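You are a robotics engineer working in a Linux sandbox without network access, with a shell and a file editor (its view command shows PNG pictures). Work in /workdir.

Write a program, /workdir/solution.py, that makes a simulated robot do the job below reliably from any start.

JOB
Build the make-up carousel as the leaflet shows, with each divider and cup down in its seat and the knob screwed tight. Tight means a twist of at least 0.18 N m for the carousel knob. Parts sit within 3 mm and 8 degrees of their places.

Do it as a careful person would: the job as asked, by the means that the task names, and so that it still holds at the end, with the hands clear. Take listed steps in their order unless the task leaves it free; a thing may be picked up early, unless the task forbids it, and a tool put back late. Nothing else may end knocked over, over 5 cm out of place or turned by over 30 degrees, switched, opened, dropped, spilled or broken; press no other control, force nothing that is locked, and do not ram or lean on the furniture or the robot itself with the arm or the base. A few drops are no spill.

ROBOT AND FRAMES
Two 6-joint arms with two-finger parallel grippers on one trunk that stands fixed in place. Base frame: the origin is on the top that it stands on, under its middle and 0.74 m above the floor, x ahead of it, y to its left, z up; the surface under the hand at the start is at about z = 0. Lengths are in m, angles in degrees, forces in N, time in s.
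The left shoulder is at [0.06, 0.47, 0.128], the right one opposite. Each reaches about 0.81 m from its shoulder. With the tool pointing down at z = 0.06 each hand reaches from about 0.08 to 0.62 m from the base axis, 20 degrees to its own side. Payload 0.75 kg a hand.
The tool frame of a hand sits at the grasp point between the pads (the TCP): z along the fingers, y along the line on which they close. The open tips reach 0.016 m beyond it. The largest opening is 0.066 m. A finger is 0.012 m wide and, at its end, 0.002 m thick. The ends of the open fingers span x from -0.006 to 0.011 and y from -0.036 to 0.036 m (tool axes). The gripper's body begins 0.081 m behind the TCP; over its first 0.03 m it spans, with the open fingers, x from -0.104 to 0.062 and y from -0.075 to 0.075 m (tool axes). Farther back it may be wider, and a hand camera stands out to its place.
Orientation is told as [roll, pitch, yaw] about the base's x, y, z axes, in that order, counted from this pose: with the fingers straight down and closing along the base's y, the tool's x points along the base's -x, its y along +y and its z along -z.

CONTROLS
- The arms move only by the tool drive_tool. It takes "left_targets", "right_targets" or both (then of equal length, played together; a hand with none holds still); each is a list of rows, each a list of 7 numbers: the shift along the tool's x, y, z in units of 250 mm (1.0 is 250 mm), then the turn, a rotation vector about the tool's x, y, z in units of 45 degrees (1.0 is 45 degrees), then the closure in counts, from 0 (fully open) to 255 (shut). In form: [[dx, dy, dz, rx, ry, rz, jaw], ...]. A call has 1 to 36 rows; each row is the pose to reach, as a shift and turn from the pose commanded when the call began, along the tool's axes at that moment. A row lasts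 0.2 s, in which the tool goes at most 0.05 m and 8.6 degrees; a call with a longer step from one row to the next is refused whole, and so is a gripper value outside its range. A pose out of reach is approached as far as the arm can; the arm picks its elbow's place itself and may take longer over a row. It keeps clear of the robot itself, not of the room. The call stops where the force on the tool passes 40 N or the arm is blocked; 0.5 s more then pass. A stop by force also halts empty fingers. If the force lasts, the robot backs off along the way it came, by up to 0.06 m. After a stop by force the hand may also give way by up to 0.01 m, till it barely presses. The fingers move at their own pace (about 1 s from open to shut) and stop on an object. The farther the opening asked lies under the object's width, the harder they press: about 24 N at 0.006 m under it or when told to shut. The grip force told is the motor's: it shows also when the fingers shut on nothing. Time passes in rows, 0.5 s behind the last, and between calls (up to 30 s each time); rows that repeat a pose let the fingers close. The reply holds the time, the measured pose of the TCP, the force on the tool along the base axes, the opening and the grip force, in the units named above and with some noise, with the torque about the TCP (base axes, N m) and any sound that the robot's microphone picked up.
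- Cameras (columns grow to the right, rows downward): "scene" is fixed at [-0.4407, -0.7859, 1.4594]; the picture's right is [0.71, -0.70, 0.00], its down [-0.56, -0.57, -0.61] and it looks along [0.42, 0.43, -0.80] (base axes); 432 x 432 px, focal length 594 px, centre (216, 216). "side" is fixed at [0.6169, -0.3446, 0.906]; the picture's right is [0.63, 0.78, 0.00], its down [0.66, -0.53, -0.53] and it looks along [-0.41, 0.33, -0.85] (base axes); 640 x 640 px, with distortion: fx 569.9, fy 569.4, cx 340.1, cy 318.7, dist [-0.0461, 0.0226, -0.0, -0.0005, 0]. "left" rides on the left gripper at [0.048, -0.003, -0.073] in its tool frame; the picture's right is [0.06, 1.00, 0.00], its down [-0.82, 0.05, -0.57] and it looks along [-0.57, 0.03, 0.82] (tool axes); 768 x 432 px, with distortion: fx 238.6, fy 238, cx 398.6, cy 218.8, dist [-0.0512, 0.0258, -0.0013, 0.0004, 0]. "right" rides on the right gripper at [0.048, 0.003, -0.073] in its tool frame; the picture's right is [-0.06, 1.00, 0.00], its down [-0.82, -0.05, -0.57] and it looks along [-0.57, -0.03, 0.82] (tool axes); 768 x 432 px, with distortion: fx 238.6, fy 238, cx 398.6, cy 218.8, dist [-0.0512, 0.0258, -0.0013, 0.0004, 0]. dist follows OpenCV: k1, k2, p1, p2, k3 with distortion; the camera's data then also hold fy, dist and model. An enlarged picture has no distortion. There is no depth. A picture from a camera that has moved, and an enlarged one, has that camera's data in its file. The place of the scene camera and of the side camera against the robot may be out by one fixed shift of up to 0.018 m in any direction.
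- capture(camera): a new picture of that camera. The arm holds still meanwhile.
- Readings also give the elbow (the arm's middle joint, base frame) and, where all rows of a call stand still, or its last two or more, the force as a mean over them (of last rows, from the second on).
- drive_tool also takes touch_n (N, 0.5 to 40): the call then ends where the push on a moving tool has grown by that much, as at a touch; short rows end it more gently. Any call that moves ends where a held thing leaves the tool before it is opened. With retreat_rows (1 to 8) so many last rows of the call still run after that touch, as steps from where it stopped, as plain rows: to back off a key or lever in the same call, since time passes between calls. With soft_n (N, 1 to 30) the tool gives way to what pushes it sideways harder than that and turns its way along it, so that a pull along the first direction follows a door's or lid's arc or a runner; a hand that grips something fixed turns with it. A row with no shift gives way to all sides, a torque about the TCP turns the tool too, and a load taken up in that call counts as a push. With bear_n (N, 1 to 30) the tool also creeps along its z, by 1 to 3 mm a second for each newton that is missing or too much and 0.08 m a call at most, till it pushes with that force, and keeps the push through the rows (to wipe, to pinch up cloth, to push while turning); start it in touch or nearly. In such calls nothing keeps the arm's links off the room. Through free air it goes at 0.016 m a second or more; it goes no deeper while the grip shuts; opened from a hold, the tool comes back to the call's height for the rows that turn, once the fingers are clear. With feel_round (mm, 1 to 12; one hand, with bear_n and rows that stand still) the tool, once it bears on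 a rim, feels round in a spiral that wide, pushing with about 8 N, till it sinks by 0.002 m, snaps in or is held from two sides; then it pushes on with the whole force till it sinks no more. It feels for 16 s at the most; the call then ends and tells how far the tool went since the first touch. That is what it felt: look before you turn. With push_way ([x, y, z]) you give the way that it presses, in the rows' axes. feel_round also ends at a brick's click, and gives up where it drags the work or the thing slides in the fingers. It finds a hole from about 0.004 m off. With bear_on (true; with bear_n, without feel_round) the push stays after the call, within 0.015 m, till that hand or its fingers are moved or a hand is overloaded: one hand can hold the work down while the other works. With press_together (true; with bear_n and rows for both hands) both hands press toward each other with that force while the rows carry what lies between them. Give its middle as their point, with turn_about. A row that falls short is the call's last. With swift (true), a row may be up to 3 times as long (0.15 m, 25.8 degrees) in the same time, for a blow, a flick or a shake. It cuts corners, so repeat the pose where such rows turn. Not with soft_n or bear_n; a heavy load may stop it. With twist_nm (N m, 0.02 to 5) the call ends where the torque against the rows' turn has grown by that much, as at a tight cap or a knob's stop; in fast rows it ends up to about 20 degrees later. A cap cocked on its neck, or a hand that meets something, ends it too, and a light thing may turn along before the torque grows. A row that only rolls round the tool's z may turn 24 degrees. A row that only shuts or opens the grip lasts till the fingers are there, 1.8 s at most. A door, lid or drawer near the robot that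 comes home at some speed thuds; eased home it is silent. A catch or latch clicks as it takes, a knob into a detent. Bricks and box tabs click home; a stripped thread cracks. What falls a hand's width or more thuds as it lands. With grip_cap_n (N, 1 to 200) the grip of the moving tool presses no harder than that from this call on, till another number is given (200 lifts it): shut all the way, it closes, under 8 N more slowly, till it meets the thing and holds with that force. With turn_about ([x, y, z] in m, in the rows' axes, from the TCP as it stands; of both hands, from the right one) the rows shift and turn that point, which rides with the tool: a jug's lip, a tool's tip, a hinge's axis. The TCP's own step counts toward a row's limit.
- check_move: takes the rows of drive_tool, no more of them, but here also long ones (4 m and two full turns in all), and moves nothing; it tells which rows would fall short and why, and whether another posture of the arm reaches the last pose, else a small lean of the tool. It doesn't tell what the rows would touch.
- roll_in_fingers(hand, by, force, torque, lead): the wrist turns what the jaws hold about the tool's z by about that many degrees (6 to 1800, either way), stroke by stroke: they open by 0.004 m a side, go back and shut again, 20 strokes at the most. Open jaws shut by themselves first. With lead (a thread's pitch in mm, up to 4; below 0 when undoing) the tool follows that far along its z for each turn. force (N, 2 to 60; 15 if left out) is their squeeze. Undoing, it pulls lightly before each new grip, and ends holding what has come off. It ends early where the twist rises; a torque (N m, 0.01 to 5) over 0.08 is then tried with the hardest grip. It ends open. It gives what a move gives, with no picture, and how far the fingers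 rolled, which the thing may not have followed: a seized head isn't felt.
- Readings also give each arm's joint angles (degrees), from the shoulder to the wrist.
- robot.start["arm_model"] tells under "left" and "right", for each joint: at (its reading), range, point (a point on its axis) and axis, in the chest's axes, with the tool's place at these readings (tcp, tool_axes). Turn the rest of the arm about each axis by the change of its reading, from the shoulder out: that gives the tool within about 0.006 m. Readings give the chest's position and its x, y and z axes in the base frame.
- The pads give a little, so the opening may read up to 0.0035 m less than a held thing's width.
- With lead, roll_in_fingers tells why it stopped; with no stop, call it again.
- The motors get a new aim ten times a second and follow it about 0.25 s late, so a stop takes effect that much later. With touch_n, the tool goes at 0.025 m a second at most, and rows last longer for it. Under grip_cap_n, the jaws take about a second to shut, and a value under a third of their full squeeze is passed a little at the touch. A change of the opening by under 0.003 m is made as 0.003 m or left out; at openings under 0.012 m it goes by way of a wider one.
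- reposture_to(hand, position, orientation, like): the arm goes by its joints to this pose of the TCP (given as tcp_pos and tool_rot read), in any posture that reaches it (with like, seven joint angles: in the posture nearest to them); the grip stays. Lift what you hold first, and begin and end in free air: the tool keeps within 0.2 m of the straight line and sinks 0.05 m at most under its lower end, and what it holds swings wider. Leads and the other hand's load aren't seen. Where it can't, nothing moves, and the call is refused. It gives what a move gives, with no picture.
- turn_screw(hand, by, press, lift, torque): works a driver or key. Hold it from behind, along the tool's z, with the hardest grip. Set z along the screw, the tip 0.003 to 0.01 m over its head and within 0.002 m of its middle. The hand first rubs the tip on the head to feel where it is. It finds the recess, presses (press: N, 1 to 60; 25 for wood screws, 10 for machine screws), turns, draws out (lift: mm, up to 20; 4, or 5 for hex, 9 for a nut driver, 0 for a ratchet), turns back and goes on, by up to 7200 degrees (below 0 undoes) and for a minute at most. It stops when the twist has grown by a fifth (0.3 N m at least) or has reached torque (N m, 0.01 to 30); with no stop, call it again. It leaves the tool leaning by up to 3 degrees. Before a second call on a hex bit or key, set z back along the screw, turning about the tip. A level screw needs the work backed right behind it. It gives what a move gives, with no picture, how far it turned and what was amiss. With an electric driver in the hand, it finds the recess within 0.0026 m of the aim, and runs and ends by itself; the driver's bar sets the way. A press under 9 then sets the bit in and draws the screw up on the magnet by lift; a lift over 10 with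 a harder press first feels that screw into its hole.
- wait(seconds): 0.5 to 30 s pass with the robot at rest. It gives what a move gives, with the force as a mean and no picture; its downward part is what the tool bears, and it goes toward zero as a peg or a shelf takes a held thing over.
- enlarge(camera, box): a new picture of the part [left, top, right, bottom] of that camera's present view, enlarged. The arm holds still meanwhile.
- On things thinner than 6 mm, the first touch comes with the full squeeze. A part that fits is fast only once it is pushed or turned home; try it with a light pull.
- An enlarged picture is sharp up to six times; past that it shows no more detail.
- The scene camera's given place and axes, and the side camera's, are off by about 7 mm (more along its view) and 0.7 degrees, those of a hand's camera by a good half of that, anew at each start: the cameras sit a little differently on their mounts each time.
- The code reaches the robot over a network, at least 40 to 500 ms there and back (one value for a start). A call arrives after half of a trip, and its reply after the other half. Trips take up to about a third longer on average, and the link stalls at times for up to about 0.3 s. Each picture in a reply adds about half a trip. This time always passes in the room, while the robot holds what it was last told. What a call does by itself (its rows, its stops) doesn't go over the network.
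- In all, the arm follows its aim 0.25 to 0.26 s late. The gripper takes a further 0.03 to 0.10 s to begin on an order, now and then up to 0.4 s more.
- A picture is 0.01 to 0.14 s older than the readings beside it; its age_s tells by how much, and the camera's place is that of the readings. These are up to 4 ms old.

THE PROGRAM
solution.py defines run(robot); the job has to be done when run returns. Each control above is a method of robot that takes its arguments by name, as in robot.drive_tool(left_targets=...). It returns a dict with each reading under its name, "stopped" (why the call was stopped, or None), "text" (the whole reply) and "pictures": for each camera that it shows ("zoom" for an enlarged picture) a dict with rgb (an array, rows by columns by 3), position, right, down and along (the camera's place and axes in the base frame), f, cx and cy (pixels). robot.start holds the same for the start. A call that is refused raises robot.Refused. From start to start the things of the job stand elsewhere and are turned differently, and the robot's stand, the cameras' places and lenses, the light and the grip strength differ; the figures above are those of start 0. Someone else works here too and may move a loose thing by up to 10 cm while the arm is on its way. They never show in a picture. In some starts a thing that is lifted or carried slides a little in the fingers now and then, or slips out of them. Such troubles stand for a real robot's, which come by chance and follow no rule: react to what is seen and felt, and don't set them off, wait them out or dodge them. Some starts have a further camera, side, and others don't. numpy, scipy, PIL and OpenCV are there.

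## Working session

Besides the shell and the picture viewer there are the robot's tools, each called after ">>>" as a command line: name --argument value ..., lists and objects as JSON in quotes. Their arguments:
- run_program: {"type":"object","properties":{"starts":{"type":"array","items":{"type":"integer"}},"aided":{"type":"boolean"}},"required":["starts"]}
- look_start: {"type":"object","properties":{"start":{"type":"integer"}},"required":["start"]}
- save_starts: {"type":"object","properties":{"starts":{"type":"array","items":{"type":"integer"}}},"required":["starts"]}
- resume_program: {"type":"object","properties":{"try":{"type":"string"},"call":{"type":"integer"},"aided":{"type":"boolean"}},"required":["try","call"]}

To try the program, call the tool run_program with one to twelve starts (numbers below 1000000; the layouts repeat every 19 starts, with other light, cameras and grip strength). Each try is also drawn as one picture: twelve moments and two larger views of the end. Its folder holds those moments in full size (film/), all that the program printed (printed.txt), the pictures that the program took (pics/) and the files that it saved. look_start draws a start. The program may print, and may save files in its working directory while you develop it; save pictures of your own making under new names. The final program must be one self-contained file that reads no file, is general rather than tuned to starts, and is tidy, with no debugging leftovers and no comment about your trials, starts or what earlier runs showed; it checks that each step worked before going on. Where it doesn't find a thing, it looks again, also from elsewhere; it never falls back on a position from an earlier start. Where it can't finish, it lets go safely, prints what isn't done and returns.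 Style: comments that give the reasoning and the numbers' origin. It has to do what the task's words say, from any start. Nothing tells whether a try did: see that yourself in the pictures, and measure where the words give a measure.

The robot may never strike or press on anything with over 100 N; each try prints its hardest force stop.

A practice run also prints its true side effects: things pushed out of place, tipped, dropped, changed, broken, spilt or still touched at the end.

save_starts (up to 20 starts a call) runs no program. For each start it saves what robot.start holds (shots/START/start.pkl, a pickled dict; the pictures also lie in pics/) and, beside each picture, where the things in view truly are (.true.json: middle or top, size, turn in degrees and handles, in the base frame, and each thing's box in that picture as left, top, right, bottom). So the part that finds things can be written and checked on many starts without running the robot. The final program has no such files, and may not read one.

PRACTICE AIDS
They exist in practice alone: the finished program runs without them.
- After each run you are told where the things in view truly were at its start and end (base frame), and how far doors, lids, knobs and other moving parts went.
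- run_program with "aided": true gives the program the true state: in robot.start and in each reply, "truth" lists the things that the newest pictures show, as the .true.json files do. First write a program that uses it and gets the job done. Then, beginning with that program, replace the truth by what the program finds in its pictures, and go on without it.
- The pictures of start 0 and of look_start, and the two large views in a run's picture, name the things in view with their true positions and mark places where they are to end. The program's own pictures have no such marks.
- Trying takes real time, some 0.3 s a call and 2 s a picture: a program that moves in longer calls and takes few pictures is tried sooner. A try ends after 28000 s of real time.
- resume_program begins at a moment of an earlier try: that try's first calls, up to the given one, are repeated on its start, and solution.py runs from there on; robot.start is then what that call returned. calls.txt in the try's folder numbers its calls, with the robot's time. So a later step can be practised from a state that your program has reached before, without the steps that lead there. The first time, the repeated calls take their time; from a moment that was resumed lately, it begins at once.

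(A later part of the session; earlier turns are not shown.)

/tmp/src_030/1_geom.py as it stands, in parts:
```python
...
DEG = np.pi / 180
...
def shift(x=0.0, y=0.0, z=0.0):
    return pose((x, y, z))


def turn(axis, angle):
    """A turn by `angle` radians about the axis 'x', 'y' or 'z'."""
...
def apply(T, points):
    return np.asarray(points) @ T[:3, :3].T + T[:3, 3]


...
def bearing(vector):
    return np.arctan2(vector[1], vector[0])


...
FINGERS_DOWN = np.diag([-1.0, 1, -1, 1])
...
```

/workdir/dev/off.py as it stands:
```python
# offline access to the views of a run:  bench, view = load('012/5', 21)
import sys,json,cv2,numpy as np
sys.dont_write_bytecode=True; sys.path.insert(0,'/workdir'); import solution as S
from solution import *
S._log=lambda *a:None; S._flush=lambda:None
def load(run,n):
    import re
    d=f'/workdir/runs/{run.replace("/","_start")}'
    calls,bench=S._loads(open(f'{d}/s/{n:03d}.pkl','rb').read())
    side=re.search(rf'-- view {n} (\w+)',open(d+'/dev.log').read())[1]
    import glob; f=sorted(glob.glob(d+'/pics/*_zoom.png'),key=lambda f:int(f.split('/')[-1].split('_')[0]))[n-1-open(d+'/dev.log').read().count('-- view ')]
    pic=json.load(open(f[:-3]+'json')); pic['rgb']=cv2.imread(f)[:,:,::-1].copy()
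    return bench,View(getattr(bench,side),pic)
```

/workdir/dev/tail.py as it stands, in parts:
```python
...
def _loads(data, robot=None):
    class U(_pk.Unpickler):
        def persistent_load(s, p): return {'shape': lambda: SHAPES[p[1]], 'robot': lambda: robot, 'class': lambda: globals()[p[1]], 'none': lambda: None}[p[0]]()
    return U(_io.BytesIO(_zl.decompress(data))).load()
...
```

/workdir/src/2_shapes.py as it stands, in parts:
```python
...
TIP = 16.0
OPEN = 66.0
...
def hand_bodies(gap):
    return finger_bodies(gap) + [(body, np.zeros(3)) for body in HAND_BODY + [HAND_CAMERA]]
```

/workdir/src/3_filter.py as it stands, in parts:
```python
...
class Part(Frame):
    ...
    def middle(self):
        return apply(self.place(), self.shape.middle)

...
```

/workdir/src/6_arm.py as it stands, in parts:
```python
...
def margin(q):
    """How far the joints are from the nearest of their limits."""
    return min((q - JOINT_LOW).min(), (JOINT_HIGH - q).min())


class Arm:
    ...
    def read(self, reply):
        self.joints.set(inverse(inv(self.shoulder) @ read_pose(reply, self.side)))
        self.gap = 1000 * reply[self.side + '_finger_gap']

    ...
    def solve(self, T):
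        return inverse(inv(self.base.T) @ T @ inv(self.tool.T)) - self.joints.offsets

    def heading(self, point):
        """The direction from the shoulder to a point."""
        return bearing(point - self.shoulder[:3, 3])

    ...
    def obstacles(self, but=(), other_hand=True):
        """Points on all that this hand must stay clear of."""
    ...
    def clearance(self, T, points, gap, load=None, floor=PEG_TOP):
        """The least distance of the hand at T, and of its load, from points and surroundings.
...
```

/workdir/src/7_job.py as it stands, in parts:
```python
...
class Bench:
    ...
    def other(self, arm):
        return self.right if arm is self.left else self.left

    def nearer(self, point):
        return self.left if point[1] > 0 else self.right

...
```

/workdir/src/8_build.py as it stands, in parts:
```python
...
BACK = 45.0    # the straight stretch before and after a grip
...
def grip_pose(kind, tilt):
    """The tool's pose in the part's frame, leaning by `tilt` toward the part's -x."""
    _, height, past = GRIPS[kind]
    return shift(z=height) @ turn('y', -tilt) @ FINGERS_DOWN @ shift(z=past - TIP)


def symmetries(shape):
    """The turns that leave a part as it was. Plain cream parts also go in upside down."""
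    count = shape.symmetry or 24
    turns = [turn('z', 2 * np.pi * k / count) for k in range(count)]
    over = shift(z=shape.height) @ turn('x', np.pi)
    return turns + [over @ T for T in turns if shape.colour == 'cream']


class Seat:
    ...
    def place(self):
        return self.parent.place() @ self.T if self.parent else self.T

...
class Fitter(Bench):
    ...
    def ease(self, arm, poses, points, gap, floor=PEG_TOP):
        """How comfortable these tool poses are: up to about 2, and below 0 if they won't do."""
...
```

```bash
cd /workdir && cat src/5_view.py src/1_geom.py
```

```text
# ---------------------------------------------------------------------------
# Following and finding parts in a hand camera's picture
# ---------------------------------------------------------------------------

BOARD = 6.0        # thickness of the boards that most parts stand on
GOOD_FIT = 0.55    # a right fit has 0.7 to 0.95 of its samples on edges, a wrong one under 0.5
SURE_FIT = 0.68
SURPRISE = 40      # chi-square (6 degrees of freedom) beyond which a part has moved
SHAPE_SLACK, MOVED = spread(0.4, 0.4, 0.3, 0.3), spread(5, 5, 5, 5)
# Fixed random directions, to try a fit from several sides of an uncertain pose.
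SCATTER = np.random.default_rng(0).normal(size=(24, 6))


def colour_mask(rgb, colour):
    """Grey, cream and wood lie on one line of hues; pink and green lie off it, gold beyond."""
    level = np.log(rgb + 6)
    yellow = level[..., 1] - level[..., 2]
    red = level[..., 0] - level[..., 1] - yellow / 2
    if colour == 'pink':
        return (red > 0.13) & (yellow < 0.3)
    if colour == 'green':
        return (red < -0.13) & (level[..., 1] > level[..., 0] + 0.05)
    if colour == 'gold':
        return yellow > 0.56
    return (abs(red) < 0.13) & (yellow < (0.25 if colour == 'dark' else 0.36))


def resting(shape, T):
    """T moved so that the part lies on z = 0, with its middle over the origin."""
    x, y, _ = apply(T, shape.middle)
    return shift(-x, -y, -apply(T, shape.cloud)[:, 2].min()) @ T


@functools.cache
def rest_poses(kind):
    """The ways in which a part may lie: upright, leaning on a board's edge, or fallen over."""
    shape = SHAPES[kind]
    period = 360 // shape.symmetry if shape.symmetry else 1
    attitudes = [(0, 0, yaw) for yaw in range(0, period, 15)]
    if kind not in ('foot', 'divider'):
        attitudes += itertools.product(range(0, 360, 60), [15 if shape.radius < 30 else 8],
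                                       range(0, period, 23))
    fallen = {'sleeve': (180, 90, 68), 'cup': (360, 90), 'knob': (360, 76)}
    span, *tilts = fallen.get(kind, (0,))
    attitudes += itertools.product(range(0, span, 18), tilts, [0])
    poses = [turn('z', way * DEG) @ turn('y', tilt * DEG) @ turn('z', yaw * DEG)
             for way, tilt, yaw in attitudes]
    if kind == 'divider':
        poses += [turn('z', yaw * DEG) @ turn('x', 90 * DEG) for yaw in range(0, 180, 15)]
    return [resting(shape, T) for T in poses]


def in_work_area(points):
    """The stretch of table before the robot and short of the leaflet, which shows parts too."""
    return (points[..., 0] > 0) & (points[..., 0] < 520) & (abs(points[..., 1]) < 560)


class View(Image):
    """A picture of an arm's camera. It must be used up before that arm moves on."""

    def __init__(self, arm, picture):
        super().__init__(picture)
        self.arm, self.scene, self.camera = arm, arm.scene, arm.camera
        self.masks = {}

    def unobstructed(self, points, own=None):
        """Which points show: in the picture, and behind no hand and no part but `own`."""
        free = self.inside(self.project(points)) & (points[:, 2] > 20)
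        to_camera = inv(self.camera.place())
        rays = points / norm(points, axis=1)[:, None]
        for part in self.scene.known(but=[own]):
            T = to_camera @ part.place()
            middle = apply(T, part.shape.middle)
            near = free & (norm(np.cross(rays, middle), axis=1) < part.shape.reach)
            if near.any():
                free[near] = ~part.shape.hides(apply(inv(T), points[near]), inv(T)[:3, 3])
        for arm in self.scene.arms:
            T = inv(to_camera @ arm.tool.place())
            bodies = finger_bodies(arm.gap) if arm is self.arm else hand_bodies(arm.gap)
            for body, offset in bodies:
                free &= ~body.hides(apply(T, points) - offset, T[:3, 3] - offset, grow=0.7)
        return free

    def visible(self, shape, T, own=None):
        samples, place = shape.samples(inv(T)[:3, 3]), self.camera.place() @ T
        if shape is SHAPES['divider'] and place[2, 3] < 20 and lean(place) < 30 * DEG:
            samples = samples[samples[:, 0, 2] > 10]  # the rails on its board hide the rest
        return samples[self.unobstructed(apply(T, samples[:, 0]), own)]

    def coverage(self, shape, T, own=None):
        """The share of the part's near side that nothing else hides."""
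        return self.unobstructed(apply(T, shape.samples(inv(T)[:3, 3])[:, 0]), own).mean()

    def colour_share(self, shape, T):
        """How much of the part's visible surface has the part's colour."""
        eye, mask = inv(T)[:3, 3], self.mask(shape.colour)
        if shape.colour == 'cream':
            heights = apply(self.camera.place() @ T, shape.cloud)[:, 2]
            points = shape.cloud[heights > heights.max() - 4]
            mask = cv2.dilate(mask.astype(np.uint8), np.ones((5, 5)))
        else:
            points = 0.85 * shape.cloud[::1 + len(shape.cloud) // 120] + 0.15 * shape.middle
            points = points[shape.hides(eye + 1.5 * (points - eye), eye, grow=0)]
        points = apply(T, points)
        points = points[self.unobstructed(points * (1 - 5 / norm(eye)))]
        columns, rows = self.project(points).round().astype(int).T
        return mask[rows, columns].sum() / (len(points) + 1)

    def mask(self, colour):
        if colour not in self.masks:
            self.masks[colour] = colour_mask(self.rgb, colour)
            if colour == 'cream':  # facing up, it has far more blue than table or wood round it
                blue = self.rgb[..., 2]
                half = int(np.clip(10 * self.f / self.camera.place()[2, 3], 10, 40))
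                around = cv2.medianBlur(blue[::4, ::4].astype(np.uint8), 2 * half + 1)
                self.masks[colour] &= blue > 1.22 * cv2.resize(around, self.size) + 3
        return self.masks[colour]

    def scale(self, shape, T):
        """Pixels per mm at the part."""
        return self.f / max(apply(T, shape.middle)[2], 40)

    def refine(self, shape, T, expected, covariance, reach, own=None):
        """Fits from T, narrowing down from `reach` px. Gives a score (0..1) and the pose."""
        information = inv(covariance)
        for reaches in [reach * 0.65**k for k in range(8) if reach * 0.65**k > 3.5], [3, 2], None:
            samples = self.visible(shape, T, own)
            if len(samples) < 20:
                return 0, T
            if reaches is not None:
                T = self.fit(samples, T, expected, information, reaches)
        # A few samples match by chance more easily than many.
        return self.support(samples, T) * len(samples) / (len(samples) + 8), T

    def match(self, part, expected, covariance):
        """The best fit of a part near its expected pose."""
        shape = part.shape
        samples = self.visible(shape, expected, part)
        if len(samples) < 20:
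            return None, expected
        poses = [expected @ from_vector(v) for v in SCATTER @ np.linalg.cholesky(covariance).T]
        pixels = self.project(np.array([apply(T, samples[:, 0]) for T in poses]))
        doubt = np.sqrt(pixels.var(0).sum(1).mean())
        cell = int(np.clip(doubt / 5, 1, 6))
        slid = sorted((self.slide(samples, T, cell, min(2 * doubt, 14 * cell))
                       for T in [expected] + poses), key=lambda result: -result[0])
        fits = [self.refine(shape, T, expected, covariance, reach, part)
                for T, reach in [(expected, min(2 + 2 * doubt, 10)), (slid[0][1], 3 + 3 * cell)]
                + [(T, 2 + 2 * cell) for _, T in slid[1:3]]]

        def merit(result):
            miss = to_vector(inv(expected) @ result[1])
            return result[0] - 0.002 * miss @ np.linalg.solve(covariance, miss)
        return max(fits, key=merit)

    def measure(self, part, T):
        """The equations of the fit at T, weakened for errors that all its samples share."""
        samples = self.visible(part.shape, T, part)
        A, b = self.equations(samples[:, 0], self.find_edges(samples, T, 2), T, 1)
        # The shapes are good to 0.15 mm. An error in size reads as one in distance.
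        size = np.sqrt(samples[:, 0].var(0).sum())
        depth = inv(T)[:3, 3] * 0.1 / size
        shared = np.diag(np.r_[np.full(3, 0.15), np.full(3, 0.1 / size + 0.03 * DEG)]**2)
        shared[:3, :3] += np.outer(depth, depth)
        weaken = inv(np.eye(6) + A @ shared)
        return T, weaken @ A, weaken @ b

    def spun(self, part, T):
        """T turned about its axis to where the part matches best."""
        turns = (T @ turn('z', angle) for angle in np.arange(-45, 45, 2) * DEG)
        views = ((self.visible(part.shape, T, part), T) for T in turns)
        return max((self.slide(samples, T, 2, 2) for samples, T in views if len(samples)),
                   key=lambda result: result[0], default=(0, T))[1]

    def track(self, part):
        """Updates a known part. True: seen. False: not where it should be. None: out of sight."""
        expected, covariance = self.scene.expect(self.camera, part)
        covariance += np.diag(SHAPE_SLACK**2)
        score, T = self.match(part, expected, covariance)
        if score is None:
            return None
        # A middling fit may be partly on the wrong edges, or the part has slid. A wider search
        # meets more false fits, the more so with few samples, and has to be clearly better.
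        if score < SURE_FIT:
            wide = 0, expected
            for _ in range(2):
                again = self.match(part, wide[1], covariance + part.play(MOVED))
                wide = again if (again[0] or 0) > wide[0] else wide
            samples = len(self.visible(part.shape, wide[1], part))
            distant = part.is_held() and part.parent is not self.arm.tool
            if wide[0] > max(score, SURE_FIT if distant else GOOD_FIT) + 0.05 + 3 / (samples + 1):
                score, T = wide
        # The long round rim of a tray gives a middling fit however the tray is turned.
        if score < SURE_FIT + 0.08 and part.kind in ('turntable', 'cup tray') and not part.is_held():
            again = self.match(part, self.spun(part, T), covariance + part.play(MOVED / 5))
            if (again[0] or 0) > max(score, GOOD_FIT) + 0.08:
                score, T = again
        if score > GOOD_FIT:
            self.take(part, T, score)
        return score > GOOD_FIT

    def take(self, part, T, score):
        self.measurement = self.measure(part, T)
        self.surprised = not self.scene.update(self.camera, part, *self.measurement, SURPRISE)
        if self.surprised:
            part.loosen(MOVED)
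            self.scene.update(self.camera, part, *self.measurement)
        part.trust, part.score = part.trust + score, score

    def seeds(self, shape, count):
        """Places in the room, at the part's height, that show its colour and edges all round."""
        camera = self.camera.place()
        pixels = np.mgrid[4:self.size[0]:4, 4:self.size[1]:4].reshape(2, -1).T
        rays = np.c_[(pixels - self.centre) / self.f, np.ones(len(pixels))]
        height = min(shape.height / 2, 20) + BOARD / 2
        depth = (camera[2, 3] - height) / np.maximum(-rays @ camera[2, :3], 0.3)
        places = apply(camera, rays * depth[:, None])
        radius = shape.radius * self.f / depth

        def window_mean(layer, size):
            total = cv2.integral(layer.astype(np.float32))
            (x0, y0), (x1, y1) = (np.clip(pixels + side * size[:, None], 0, self.size).astype(int).T
                                  for side in (-1, 1))
            return (total[y1, x1] - total[y0, x1] - total[y1, x0] + total[y0, x0]) / (2 * size)**2

        edges = [window_mean(layer, 1.4 * radius) * radius for layer in self.directions]
        cornered = np.minimum(edges[:4], edges[4:]).max(0)
        coloured = window_mean(self.mask(shape.colour), 0.7 * radius)
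        coloured *= 3 if shape.colour == 'cream' else 1  # only its narrow top face counts
        promise = coloured * np.minimum(cornered, 1.2) * (coloured > 0.25) * in_work_area(places)
        hopeful = np.flatnonzero(promise > 0.1)
        hopeful = hopeful[self.unobstructed((rays * depth[:, None])[hopeful])]
        found = []
        while len(hopeful) and len(found) < count:
            found.append(places[hopeful[promise[hopeful].argmax()]])
            hopeful = hopeful[norm(places[hopeful] - found[-1], axis=1) > shape.radius]
        return found

    def search(self, kind):
        """The fits of a whole part lying in any way anywhere in the picture, best first."""
        shape, to_camera = SHAPES[kind], inv(self.camera.place())
        guesses = []
        for x, y, _ in self.seeds(shape, 3 if shape.radius > 50 else 20):
            here = []
            for rest in rest_poses(kind):
                T = to_camera @ shift(x, y, BOARD / 2) @ rest
                radius = shape.radius * self.scale(shape, T)
                cell = int(np.clip(round(radius / 14), 1, 10))
                here.append((*self.slide(shape.samples(inv(T)[:3, 3]), T, cell, 0.8 * radius), cell))
            guesses += sorted(here, key=lambda guess: -guess[0])[:3]

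        def credit(T):
            # A fallen part has more ways to match by chance than a standing one.
            standing = abs((self.camera.place() @ T)[2, 2]) > 0.85
            return (min(1, self.colour_share(shape, T) / 0.6)
                    * min(1, self.coverage(shape, T) / 0.8) * (1 if standing else 0.9))

        fits = []
        for _, T, cell in sorted(guesses, key=lambda guess: -guess[0] * credit(guess[1]))[:24]:
            score, T = self.refine(shape, T, T, np.diag(spread(8, 8, 8, 10)**2), 3 + 2.5 * cell)
            fits.append((score * credit(T), T))
        return sorted(fits, key=lambda fit: -fit[0])
import contextlib
import functools
import itertools

import cv2
import numpy as np
from numpy.linalg import inv, norm
from scipy.spatial import ConvexHull
from scipy.spatial.transform import Rotation

# ---------------------------------------------------------------------------
# Poses (4 x 4 matrices, lengths in mm) and the arm's kinematics
# ---------------------------------------------------------------------------

DEG = np.pi / 180
IDENTITY = np.eye(4)


def pose(position=(0, 0, 0), rotation=np.eye(3)):
    T = IDENTITY.copy()
    T[:3, :3], T[:3, 3] = rotation, position
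    return T


def shift(x=0.0, y=0.0, z=0.0):
    return pose((x, y, z))


def turn(axis, angle):
    """A turn by `angle` radians about the axis 'x', 'y' or 'z'."""
    i, j = {'x': (1, 2), 'y': (2, 0), 'z': (0, 1)}[axis]
    T = IDENTITY.copy()
    T[i, i] = T[j, j] = np.cos(angle)
    T[j, i], T[i, j] = np.sin(angle), -np.sin(angle)
    return T


def from_vector(v):
    """The pose for a shift v[:3] and a rotation vector v[3:]."""
    return pose(v[:3], cv2.Rodrigues(np.array(v[3:], float))[0])


def to_vector(T):
    return np.r_[T[:3, 3], Rotation.from_matrix(T[:3, :3]).as_rotvec()]


def apply(T, points):
    return np.asarray(points) @ T[:3, :3].T + T[:3, 3]


def adjoint(T):
    """Carries a small motion (shift, turn) from T's own axes to the outer frame."""
    x, y, z = T[:3, 3]
    A = np.zeros((6, 6))
    A[:3, :3] = A[3:, 3:] = T[:3, :3]
    A[:3, 3:] = np.array([[0, -z, y], [z, 0, -x], [-y, x, 0]]) @ T[:3, :3]
    return A


def lean(T):
    """The angle between T's z axis and the z axis of the outer frame."""
    return np.arccos(np.clip(T[2, 2], -1, 1))


def bearing(vector):
    return np.arctan2(vector[1], vector[0])


def spread(xy, z, tilt, yaw):
    """Standard deviations of a pose in its own axes, from mm and degrees."""
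    return np.array([xy, xy, z, tilt * DEG, tilt * DEG, yaw * DEG])


FINGERS_DOWN = np.diag([-1.0, 1, -1, 1])
# From arm_model: the shoulders, and the lengths of upper arm, forearm and wrist to TCP.
SHOULDER = {'left': np.array([60.0, 470, 128]), 'right': np.array([60.0, -470, 128])}
UPPER_ARM, FOREARM, HAND_LENGTH = 305.94, 300.0, 199.7
JOINT_AXES = 'zyyzyz'


def joint_frames(q):
    """The frame of each joint, from the shoulder, for the joint angles q."""
    T, frames = IDENTITY, []
    for axis, angle, length in zip(JOINT_AXES, q, (0, 0, UPPER_ARM, FOREARM, 0, 0)):
        link = turn(axis, angle)
        link[2, 3] = length
        T = T @ link
        frames.append(T)
    return frames


def forward(q):
    """The tool's pose, from the shoulder."""
    return joint_frames(q)[-1] @ shift(z=HAND_LENGTH)


def inverse(T):
    """Joint angles, elbow up, for the tool pose T. Out of reach, the elbow is straight."""
    wrist = T[:3, 3] - T[:3, 2] * HAND_LENGTH
    cosine = (wrist @ wrist - UPPER_ARM**2 - FOREARM**2) / (2 * UPPER_ARM * FOREARM)
    waist, elbow = bearing(wrist), np.arccos(np.clip(cosine, -1, 1))
    shoulder = (np.arctan2(norm(wrist[:2]), wrist[2])
                - np.arctan2(FOREARM * np.sin(elbow), UPPER_ARM + FOREARM * np.cos(elbow)))
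    M = (turn('z', waist) @ turn('y', shoulder + elbow)).T[:3, :3] @ T[:3, :3]
    return np.array([waist, shoulder, elbow, np.arctan2(M[1, 2], M[0, 2]),
                     np.arccos(np.clip(M[2, 2], -1, 1)), np.arctan2(M[2, 1], -M[2, 0])])
```

```bash
cd /workdir && sed -n 120,286p src/2_shapes.py; ls runs/032_start47/s | grep m | sort -V | tail -5
```

```text
    shape.tube(66.2, 0, 12)
    shape.tube(6, 12, 50.5, outline=True)  # the pin
    shape.circle(4, 51)
    return shape


def ring_shape():
    shape = Shape('dark', 21, 9, 0)
    for radius, z in (21, 0), (21, 9), (7.5, 9), (6.5, 8):
        shape.circle(radius, z)
    shape.tube(21, 0, 9, bore=7.5)
    shape.tube(21, 0, 8, bore=6.5)
    return shape


def tray_shape(radius, rim, height):
    """The floor and the rim, 2 mm wide, of the turntable, the cup tray and the dish."""
    shape = Shape('pink', radius, height, 4)
    shape.circle(radius, rim, dark=1)
    shape.circle(radius - 2.05, rim, dark=-1)
    shape.circle(radius, 0.3)
    shape.circle(radius - 2.05, FLOOR)
    shape.tube(radius, 0, rim, bore=radius - 2.05)
    shape.tube(radius, 0, FLOOR)
    return shape


def turntable_shape():
    shape = tray_shape(85, 15.4, 146)
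    shape.circle(15.9, 29.4, dark=1)
    shape.tube(15.9, 13, 29.4, outline=True)
    for side in 1, -1:  # the rails of the four slots
        shape.line((19, side * 2.47, 13.6), (79, side * 2.47, 13.6), (0, -side, 0), copies=4)
        shape.line((19, side * 5.26, 13.6), (79, side * 5.26, 13.6), (0, side, 0), copies=4)
        shape.block((83, 1.4), 0, 13.6, at=(0, side * 3.87))
        shape.block((1.4, 83), 0, 13.6, at=(side * 3.87, 0))
    for low in 33, 81:  # the post
        shape.line((5.8, 5.8, low), (5.8, 5.8, low + 46), copies=4)
    shape.square(4.5, 133, dark=1)
    shape.block((5.8, 5.8), 0, 131.5)
    shape.tube(2.95, 133, 146, outline=True)  # the stud
    shape.circle(2, 146)
    return shape


def with_hub(shape):
    """Adds the square hub of the cup tray and the dish."""
    shape.square(11.05, shape.height, dark=1)
    shape.square(6.25, shape.height, dark=-1)
    shape.line((10.5, 10.5, 5), (10.5, 10.5, shape.height - 1), copies=4)
    shape.block((10.5, 10.5), 0, shape.height, bore=6.25)
    return shape


def cup_tray_shape():
    shape = with_hub(tray_shape(74, 11.4, 20))
    for seat in itertools.product((SEAT, -SEAT), repeat=2):
        shape.circle(19.05, 12.6, dark=1, at=seat)
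        shape.circle(16.6, 12.6, dark=-1, at=seat)
        shape.tube(19.05, 0, 12.6, bore=16.6, at=seat)
    return shape


def sleeve_shape():
    shape = Shape('cream', 15, 34, 4)
    for half, z in (11, 34), (7.3, 34), (6.3, 33), (11, 0), (7.3, 0), (6.3, 1):
        shape.square(half, z)
    shape.line((10.5, 10.5, 2), (10.5, 10.5, 32), copies=4)
    shape.block((10.5, 10.5), 0, 34, bore=7.3)
    shape.block((10.5, 10.5), 1, 33, bore=6.3)
    return shape


def divider_shape():
    shape = Shape('cream', 31.5, 58, 2)
    for side in 1, -1:
        shape.line((side * 31.4, 1.9, 6), (side * 31.4, 1.9, 52), copies=2)
    for z in 0.2, 57.8:
        shape.line((-25, 1.9, z), (25, 1.9, z), copies=2)
    shape.block((31.4, 1.9), 0.2, 57.8)
    return shape


def cup_shape():
    shape = Shape('green', 16, 46, 0)
    shape.circle(16, 46, dark=1)
    shape.circle(14.4, 46, dark=-1)
    shape.circle(16, 1)
    shape.circle(14.4, FLOOR)
    shape.tube(16, 1, 46, bore=14.4, outline=True)
    shape.tube(15, 1, FLOOR)
    return shape


def knob_shape():
    shape = Shape('gold', 15, 31, 0)
    for radius, z in (10.4, 0), (10.4, 14.5), (15, 17.1), (15, 28.2):
        shape.circle(radius, z)
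    shape.tube(10.4, 0, 16, outline=True)
    shape.tube(15, 17.1, 28.2, outline=True)
    shape.tube(10, 28, 30)  # the dome
    return shape


FLOOR = 3.0             # thickness of the trays' floors
SEAT = 50 / np.sqrt(2)  # the cups' seats lie 50 mm out, on the hub's diagonals
SHAPES = {'foot': foot_shape(), 'ring': ring_shape(), 'turntable': turntable_shape(),
          'sleeve': sleeve_shape(), 'divider': divider_shape(), 'cup tray': cup_tray_shape(),
          'cup': cup_shape(), 'dish': with_hub(tray_shape(28, 9.4, 16)), 'knob': knob_shape()}


class Convex:
    """The convex hull of some corners, as the planes of its faces."""

    def __init__(self, corners):
        self.corners = np.array(corners, float)
        self.planes = np.unique(ConvexHull(self.corners).equations.round(4), axis=0)

    def cloud(self):
        """Points on the lines between the corners."""
        pairs = itertools.combinations(self.corners, 2)
        return np.vstack([np.linspace(a, b, 2 + int(norm(b - a) / 25)) for a, b in pairs])

    def heights(self, points):
        return points @ self.planes[:, :3].T + self.planes[:, 3]

    def distance(self, points):
        """Never more than the true distance; below zero inside."""
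        return self.heights(points).max(1)

    def hides(self, points, eye, grow):
        start, end = self.heights(points) - grow, self.heights(eye) - grow
        with np.errstate(divide='ignore', invalid='ignore'):
            crossing = start / (start - end)
        enter = np.where(start > 0, np.where(end > 0, 2, crossing), 0).max(1)
        return enter < np.where((start <= 0) & (end > 0), crossing, 1).min(1)


def box(x, y, z):
    return Convex(list(itertools.product(x, y, z)))


# The hand in its tool frame, within the envelope of the robot's description, as pictures show it.
TIP = 16.0
OPEN = 66.0
HAND_BODY = [box((-24, 24), (-77, 77), (-120, -79)),     # rail
             box((-44, 27), (-26, 26), (-140, -80)),     # housing
             box((-116, -44), (-25, 25), (-136, -82)),   # box on the far side
             box((-32, 32), (-32, 32), (-230, -140))]    # wrist
HAND_CAMERA = box((20, 63), (-12, 12), (-98, -71))
# A finger is a wedge. Each section is z, the ends in x, and its inner and outer face from the pad.
FINGER_SECTIONS = [(TIP, -6.5, 6.5, 0, 3), (-40, -24, 20, 5, 25), (-54, -28, 28, 6, 26),
                   (-80, -24, 24, 6, 26)]
FINGERS = {sign: [Convex([(x, sign * y, z) for z, x0, x1, y0, y1 in pair
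                          for x in (x0, x1) for y in (y0, y1)])
                  for pair in zip(FINGER_SECTIONS, FINGER_SECTIONS[1:])] for sign in (1, -1)}


def finger_bodies(gap):
    """The convex pieces of both fingers, each with its offset in the tool frame."""
    return [(piece, np.array([0, sign * gap / 2, 0])) for sign in (1, -1) for piece in FINGERS[sign]]


def hand_bodies(gap):
    return finger_bodies(gap) + [(body, np.zeros(3)) for body in HAND_BODY + [HAND_CAMERA]]

m1372.pkl
m1375.pkl
m1378.pkl
m1381.pkl
m1384.pkl
```

```bash
cd /workdir && cat > dev/t40.py <<'E'
from off import *
import glob
fs=sorted(glob.glob('/workdir/runs/032_start47/s/m*.pkl'),key=lambda f:int(f.split('/m')[-1][:-4]))
print([f.split('/m')[-1][:-4] for f in fs])
calls,job=S._loads(open(fs[-7],'rb').read())
print(calls, job.foot.middle(), bearing(job.turntable.place()[:,0])/DEG)
for arm in job.scene.arms:
    sweep = [apply(job.knob.place() @ like @ grip_pose('knob', 0), body.corners + offset)
                 for like in symmetries(job.knob.shape) for body, offset in hand_bodies(OPEN)]
    obs=arm.obstacles(other_hand=False)
    points = np.vstack([obs] + sweep)
    print(arm.side, 'heading', arm.heading(job.foot.middle())/DEG)
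    for d in job.kit['divider']:
        out=bearing(d.middle()-job.foot.middle())/DEG
        for like in symmetries(d.shape):
            for tilt in range(30,90,10):
                hold = like @ shift(-20, 0, 29) @ turn('y', -tilt * DEG) @ FINGERS_DOWN @ shift(z=-TIP)
                T = d.place() @ hold
                if T[2,2]>0 or (T[:2,2]@(d.middle()-job.foot.middle())[:2])>0: continue
                poses=[T, T @ shift(z=-BACK)]
                q=[arm.solve(T) for T in poses]
                print(f' out {out:.0f} tilt {tilt} margin {min(margin(x) for x in q)/DEG:.0f}', (q[0]/DEG).round(), 'room', round(min(arm.clearance(T,points,16) for T in poses),1), round(min(arm.clearance(T,obs,16) for T in poses),1))
E
cd dev && python3 t40.py
```

```text
['118', '177', '240', '338', '463', '506', '532', '596', '606', '630', '700', '710', '734', '804', '880', '930', '998', '1072', '1133', '1191', '1246', '1309', '1365', '1369', '1372', '1375', '1378', '1381', '1384']
1365 [323.46  33.85  24.83] 66.15209615999973
left heading -58.865293032798796
 out -113 tilt 30 margin -20 [ -72.   79.    0.   24.  122. -129.] room -19.7 -3.9
 out -113 tilt 40 margin -20 [ -74.   82.    0.   32.  127. -127.] room 0.7 0.9
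 out -113 tilt 50 margin -20 [ -76.   84.    0.   40.  132. -124.] room 5.7 5.7
 out -113 tilt 60 margin -20 [ -77.   87.    0.   49.  136. -119.] room 5.9 5.9
 out -113 tilt 70 margin -20 [ -78.   90.    0.   59.  140. -114.] room 6.0 6.0
 out -113 tilt 80 margin -23 [ -78.   92.    0.   71.  143. -107.] room -5.4 -5.4
 out 160 tilt 30 margin 30 [-75.  26.  97.  36.  44. -72.] room -19.4 -3.6
 out 160 tilt 40 margin 27 [-79.  25. 102.  55.  41. -92.] room 0.9 0.9
 out 160 tilt 50 margin 30 [ -82.   26.  107.   75.   44. -113.] room 5.7 5.7
 out 160 tilt 60 margin 35 [ -85.   29.  111.   91.   50. -130.] room 5.9 5.9
 out 160 tilt 70 margin 22 [ -88.   34.  113.  102.   60. -143.] room 6.0 6.0
 out 160 tilt 80 margin 12 [ -89.   40.  114.  109.   71. -153.] room -5.8 -5.8
 out -28 tilt 30 margin -20 [-51.  80.   0. -15. 126. 148.] room -20.9 -4.6
 out -28 tilt 40 margin -20 [-50.  82.   0. -20. 133. 146.] room -0.5 0.3
 out -28 tilt 50 margin -20 [-49.  84.   0. -27. 139. 143.] room -19.0 -19.0
 out -28 tilt 60 margin -25 [-48.  87.   0. -35. 145. 138.] room -59.6 -59.6
 out -28 tilt 70 margin -30 [-48.  89.   0. -45. 150. 130.] room -94.3 -94.3
 out -28 tilt 80 margin -34 [-47.  92.   0. -58. 154. 120.] room -122.0 -122.0
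 out 65 tilt 30 margin 44 [-41.  34.  84. -33.  58.  92.] room -19.6 -4.2
 out 65 tilt 40 margin 44 [-37.  34.  88. -46.  58. 105.] room 0.5 0.5
 out 65 tilt 50 margin 42 [-33.  36.  90. -58.  61. 117.] room 5.5 5.5
 out 65 tilt 60 margin 38 [-30.  40.  92. -69.  66. 127.] room 5.9 5.9
 out 65 tilt 70 margin 29 [-28.  44.  93. -77.  73. 136.] room 6.0 6.0
 out 65 tilt 80 margin 23 [-27.  49.  92. -84.  81. 142.] room -5.8 -5.8
right heading 62.39522229229146
 out -113 tilt 30 margin 16 [61. 27. 95.  5. 30. -9.] room -19.7 -3.9
 out -113 tilt 40 margin 0 [ 60.  24. 104.  18.  14. -23.] room 0.7 0.9
 out -113 tilt 50 margin -6 [  60.   24.  111.  121.    8. -126.] room 5.7 5.7
 out -113 tilt 60 margin -28 [  59.   26.  117.  158.   24. -163.] room 5.9 5.9
 out -113 tilt 70 margin -35 [  59.   30.  121.  165.   42. -170.] room 6.0 6.0
 out -113 tilt 80 margin -37 [  59.   36.  123.  167.   59. -173.] room -5.4 -5.4
 out 160 tilt 30 margin -11 [ 80.  66.  26. -32.  95. 105.] room -19.4 -3.6
 out 160 tilt 40 margin -20 [ 83.  69.  23. -41.  99. 107.] room 0.9 0.9
 out 160 tilt 50 margin -20 [ 86.  74.  18. -51. 103. 107.] room 5.7 5.7
 out 160 tilt 60 margin -20 [ 88.  81.  11. -60. 107. 106.] room 5.9 5.9
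 out 160 tilt 70 margin -20 [ 89.  90.   0. -71. 111. 101.] room 6.0 6.0
 out 160 tilt 80 margin -20 [ 90.  93.   0. -80. 112. 101.] room -5.8 -5.8
 out -28 tilt 30 margin -20 [  46.   79.    0.   26.  111. -100.] room -20.9 -4.6
 out -28 tilt 40 margin -20 [  44.   81.    0.   36.  113. -100.] room -0.5 0.3
 out -28 tilt 50 margin -20 [ 41.  84.   0.  45. 114. -99.] room -19.0 -19.0
 out -28 tilt 60 margin -20 [ 40.  86.   0.  55. 116. -98.] room -59.6 -59.6
 out -28 tilt 70 margin -20 [ 38.  89.   0.  64. 118. -97.] room -94.3 -94.3
 out -28 tilt 80 margin -20 [ 37.  93.   0.  73. 119. -96.] room -122.0 -122.0
 out 65 tilt 30 margin -20 [ 64.  81.   0.  -5. 129. 179.] room -19.6 -4.2
 out 65 tilt 40 margin -20 [ 64.  83.   0.  -6. 137. 178.] room 0.5 0.5
 out 65 tilt 50 margin -25 [ 64.  85.   0.  -7. 145. 178.] room 5.5 5.5
 out 65 tilt 60 margin -32 [ 64.  87.   0.  -9. 153. 177.] room 5.9 5.9
 out 65 tilt 70 margin -40 [ 64.  90.   0. -11. 161. 175.] room 6.0 6.0
 out 65 tilt 80 margin -47 [ 64.  92.   0. -16. 168. 170.] room -5.8 -5.8
```

```bash
cd /workdir && cat > dev/t41.py <<'E'
from off import *
import glob
fs=sorted(glob.glob('/workdir/runs/032_start47/s/m*.pkl'),key=lambda f:int(f.split('/m')[-1][:-4]))
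calls,job=S._loads(open(fs[-7],'rb').read())
tt0=job.turntable.T.copy()
for x,y in [(226,-32),(226,0),(226,80),(300,0),(300,40),(300,80),(376,0),(376,-32),(376,80),(180,120),(420,0)]:
    job.foot.T=shift(x,y,0)
    arm=job.other(job.nearer(job.foot.middle()))
    row=[]
    for off in range(-40,50,10):
        job.turntable.T=shift(z=25)@turn('z',arm.heading(job.foot.middle())+off*DEG)
        sweep = [apply(job.knob.place() @ like @ grip_pose('knob', 0), body.corners + offset)
                 for like in symmetries(job.knob.shape) for body, offset in hand_bodies(OPEN)]
        points = np.vstack([arm.obstacles(other_hand=False)] + sweep); arm.failures=[]
        best=-1
        for d,tilt in itertools.product(job.kit['divider'],range(40,80,10)):
            for like in symmetries(d.shape):
                hold = like @ shift(-20, 0, 29) @ turn('y', -tilt * DEG) @ FINGERS_DOWN @ shift(z=-TIP)
                T = d.place() @ hold
                best=max(best,job.ease(arm,[T,T@shift(z=-BACK)],points,16))
        row.append(best)
    print(x,y,arm.side,np.round(row,2))
E
cd dev && python3 t41.py; cd ..; for r in 032_start40 032_start41 032_start43 032_start44 032_start45 032_start47; do echo $r; grep -E "== mount (cup tray|knob)|== fasten" runs/$r/dev.log | awk '{printf "%s ", $NF}'; echo; grep turntable runs/$r/truth.txt | awk '{printf "%s:%s ", $1,$NF}' | tr ' ' '\n' | awk -F: '$1>650 && ($2-p>2 || p-$2>2){printf "%s ", $0; p=$2}'; echo; done
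```

```text
226 -32 left [ 1.13  1.1   0.9  -1.   -1.    1.21  1.19  1.18  1.16]
226 0 left [ 1.12  1.09  0.89 -1.    1.21  1.2   1.19  1.17  1.15]
226 80 right [ 1.16  1.18  1.2  -1.   -1.   -1.    1.    1.15  1.17]
300 0 left [ 1.13  1.1   0.89  1.19 -1.    1.2   1.19  1.18  1.16]
300 40 right [ 1.15  1.17  1.19  0.63 -1.    0.94  1.    1.14  1.17]
300 80 right [ 1.17  1.19  1.2  -1.   -1.   -1.    1.2   1.17  1.19]
376 0 left [ 1.15  1.16  1.18  0.37 -1.   -1.    1.2   1.19  1.17]
376 -32 left [ 1.17  1.17  1.18 -1.   -1.   -1.    0.97  1.2   1.19]
376 80 right [ 1.19  1.2   0.98 -1.   -1.    0.11  1.07  1.2   1.21]
180 120 right [ 1.17  1.19  1.2  -1.   -1.   -1.    1.01  1.17  1.19]
420 0 left [ 1.17  1.17  1.18 -1.   -1.   -1.    0.97  1.14  1.19]
032_start40
619 1072 1131 
685:-96.0 1192:-99.0 1264:-102.0 
032_start41
649 1117 1178 
702:4.0 
032_start43
779 790 1450 1511 
660:12.0 661:5.0 684:-78.0 685:-85.0 739:-91.0 1648:-94.0 
032_start44
884 1350 1404 
651:65.0 693:147.0 694:154.0 788:-123.0 789:-115.0 813:-33.0 814:-26.0 1082:-23.0 1453:-26.0 
032_start45
774 1237 1290 
661:-119.0 700:-36.0 701:-28.0 1030:-25.0 1338:-28.0 
032_start47
804 1309 1365 1369 1372 1375 1378 1381 1384 
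675:-25.0 730:59.0 731:66.0 
```

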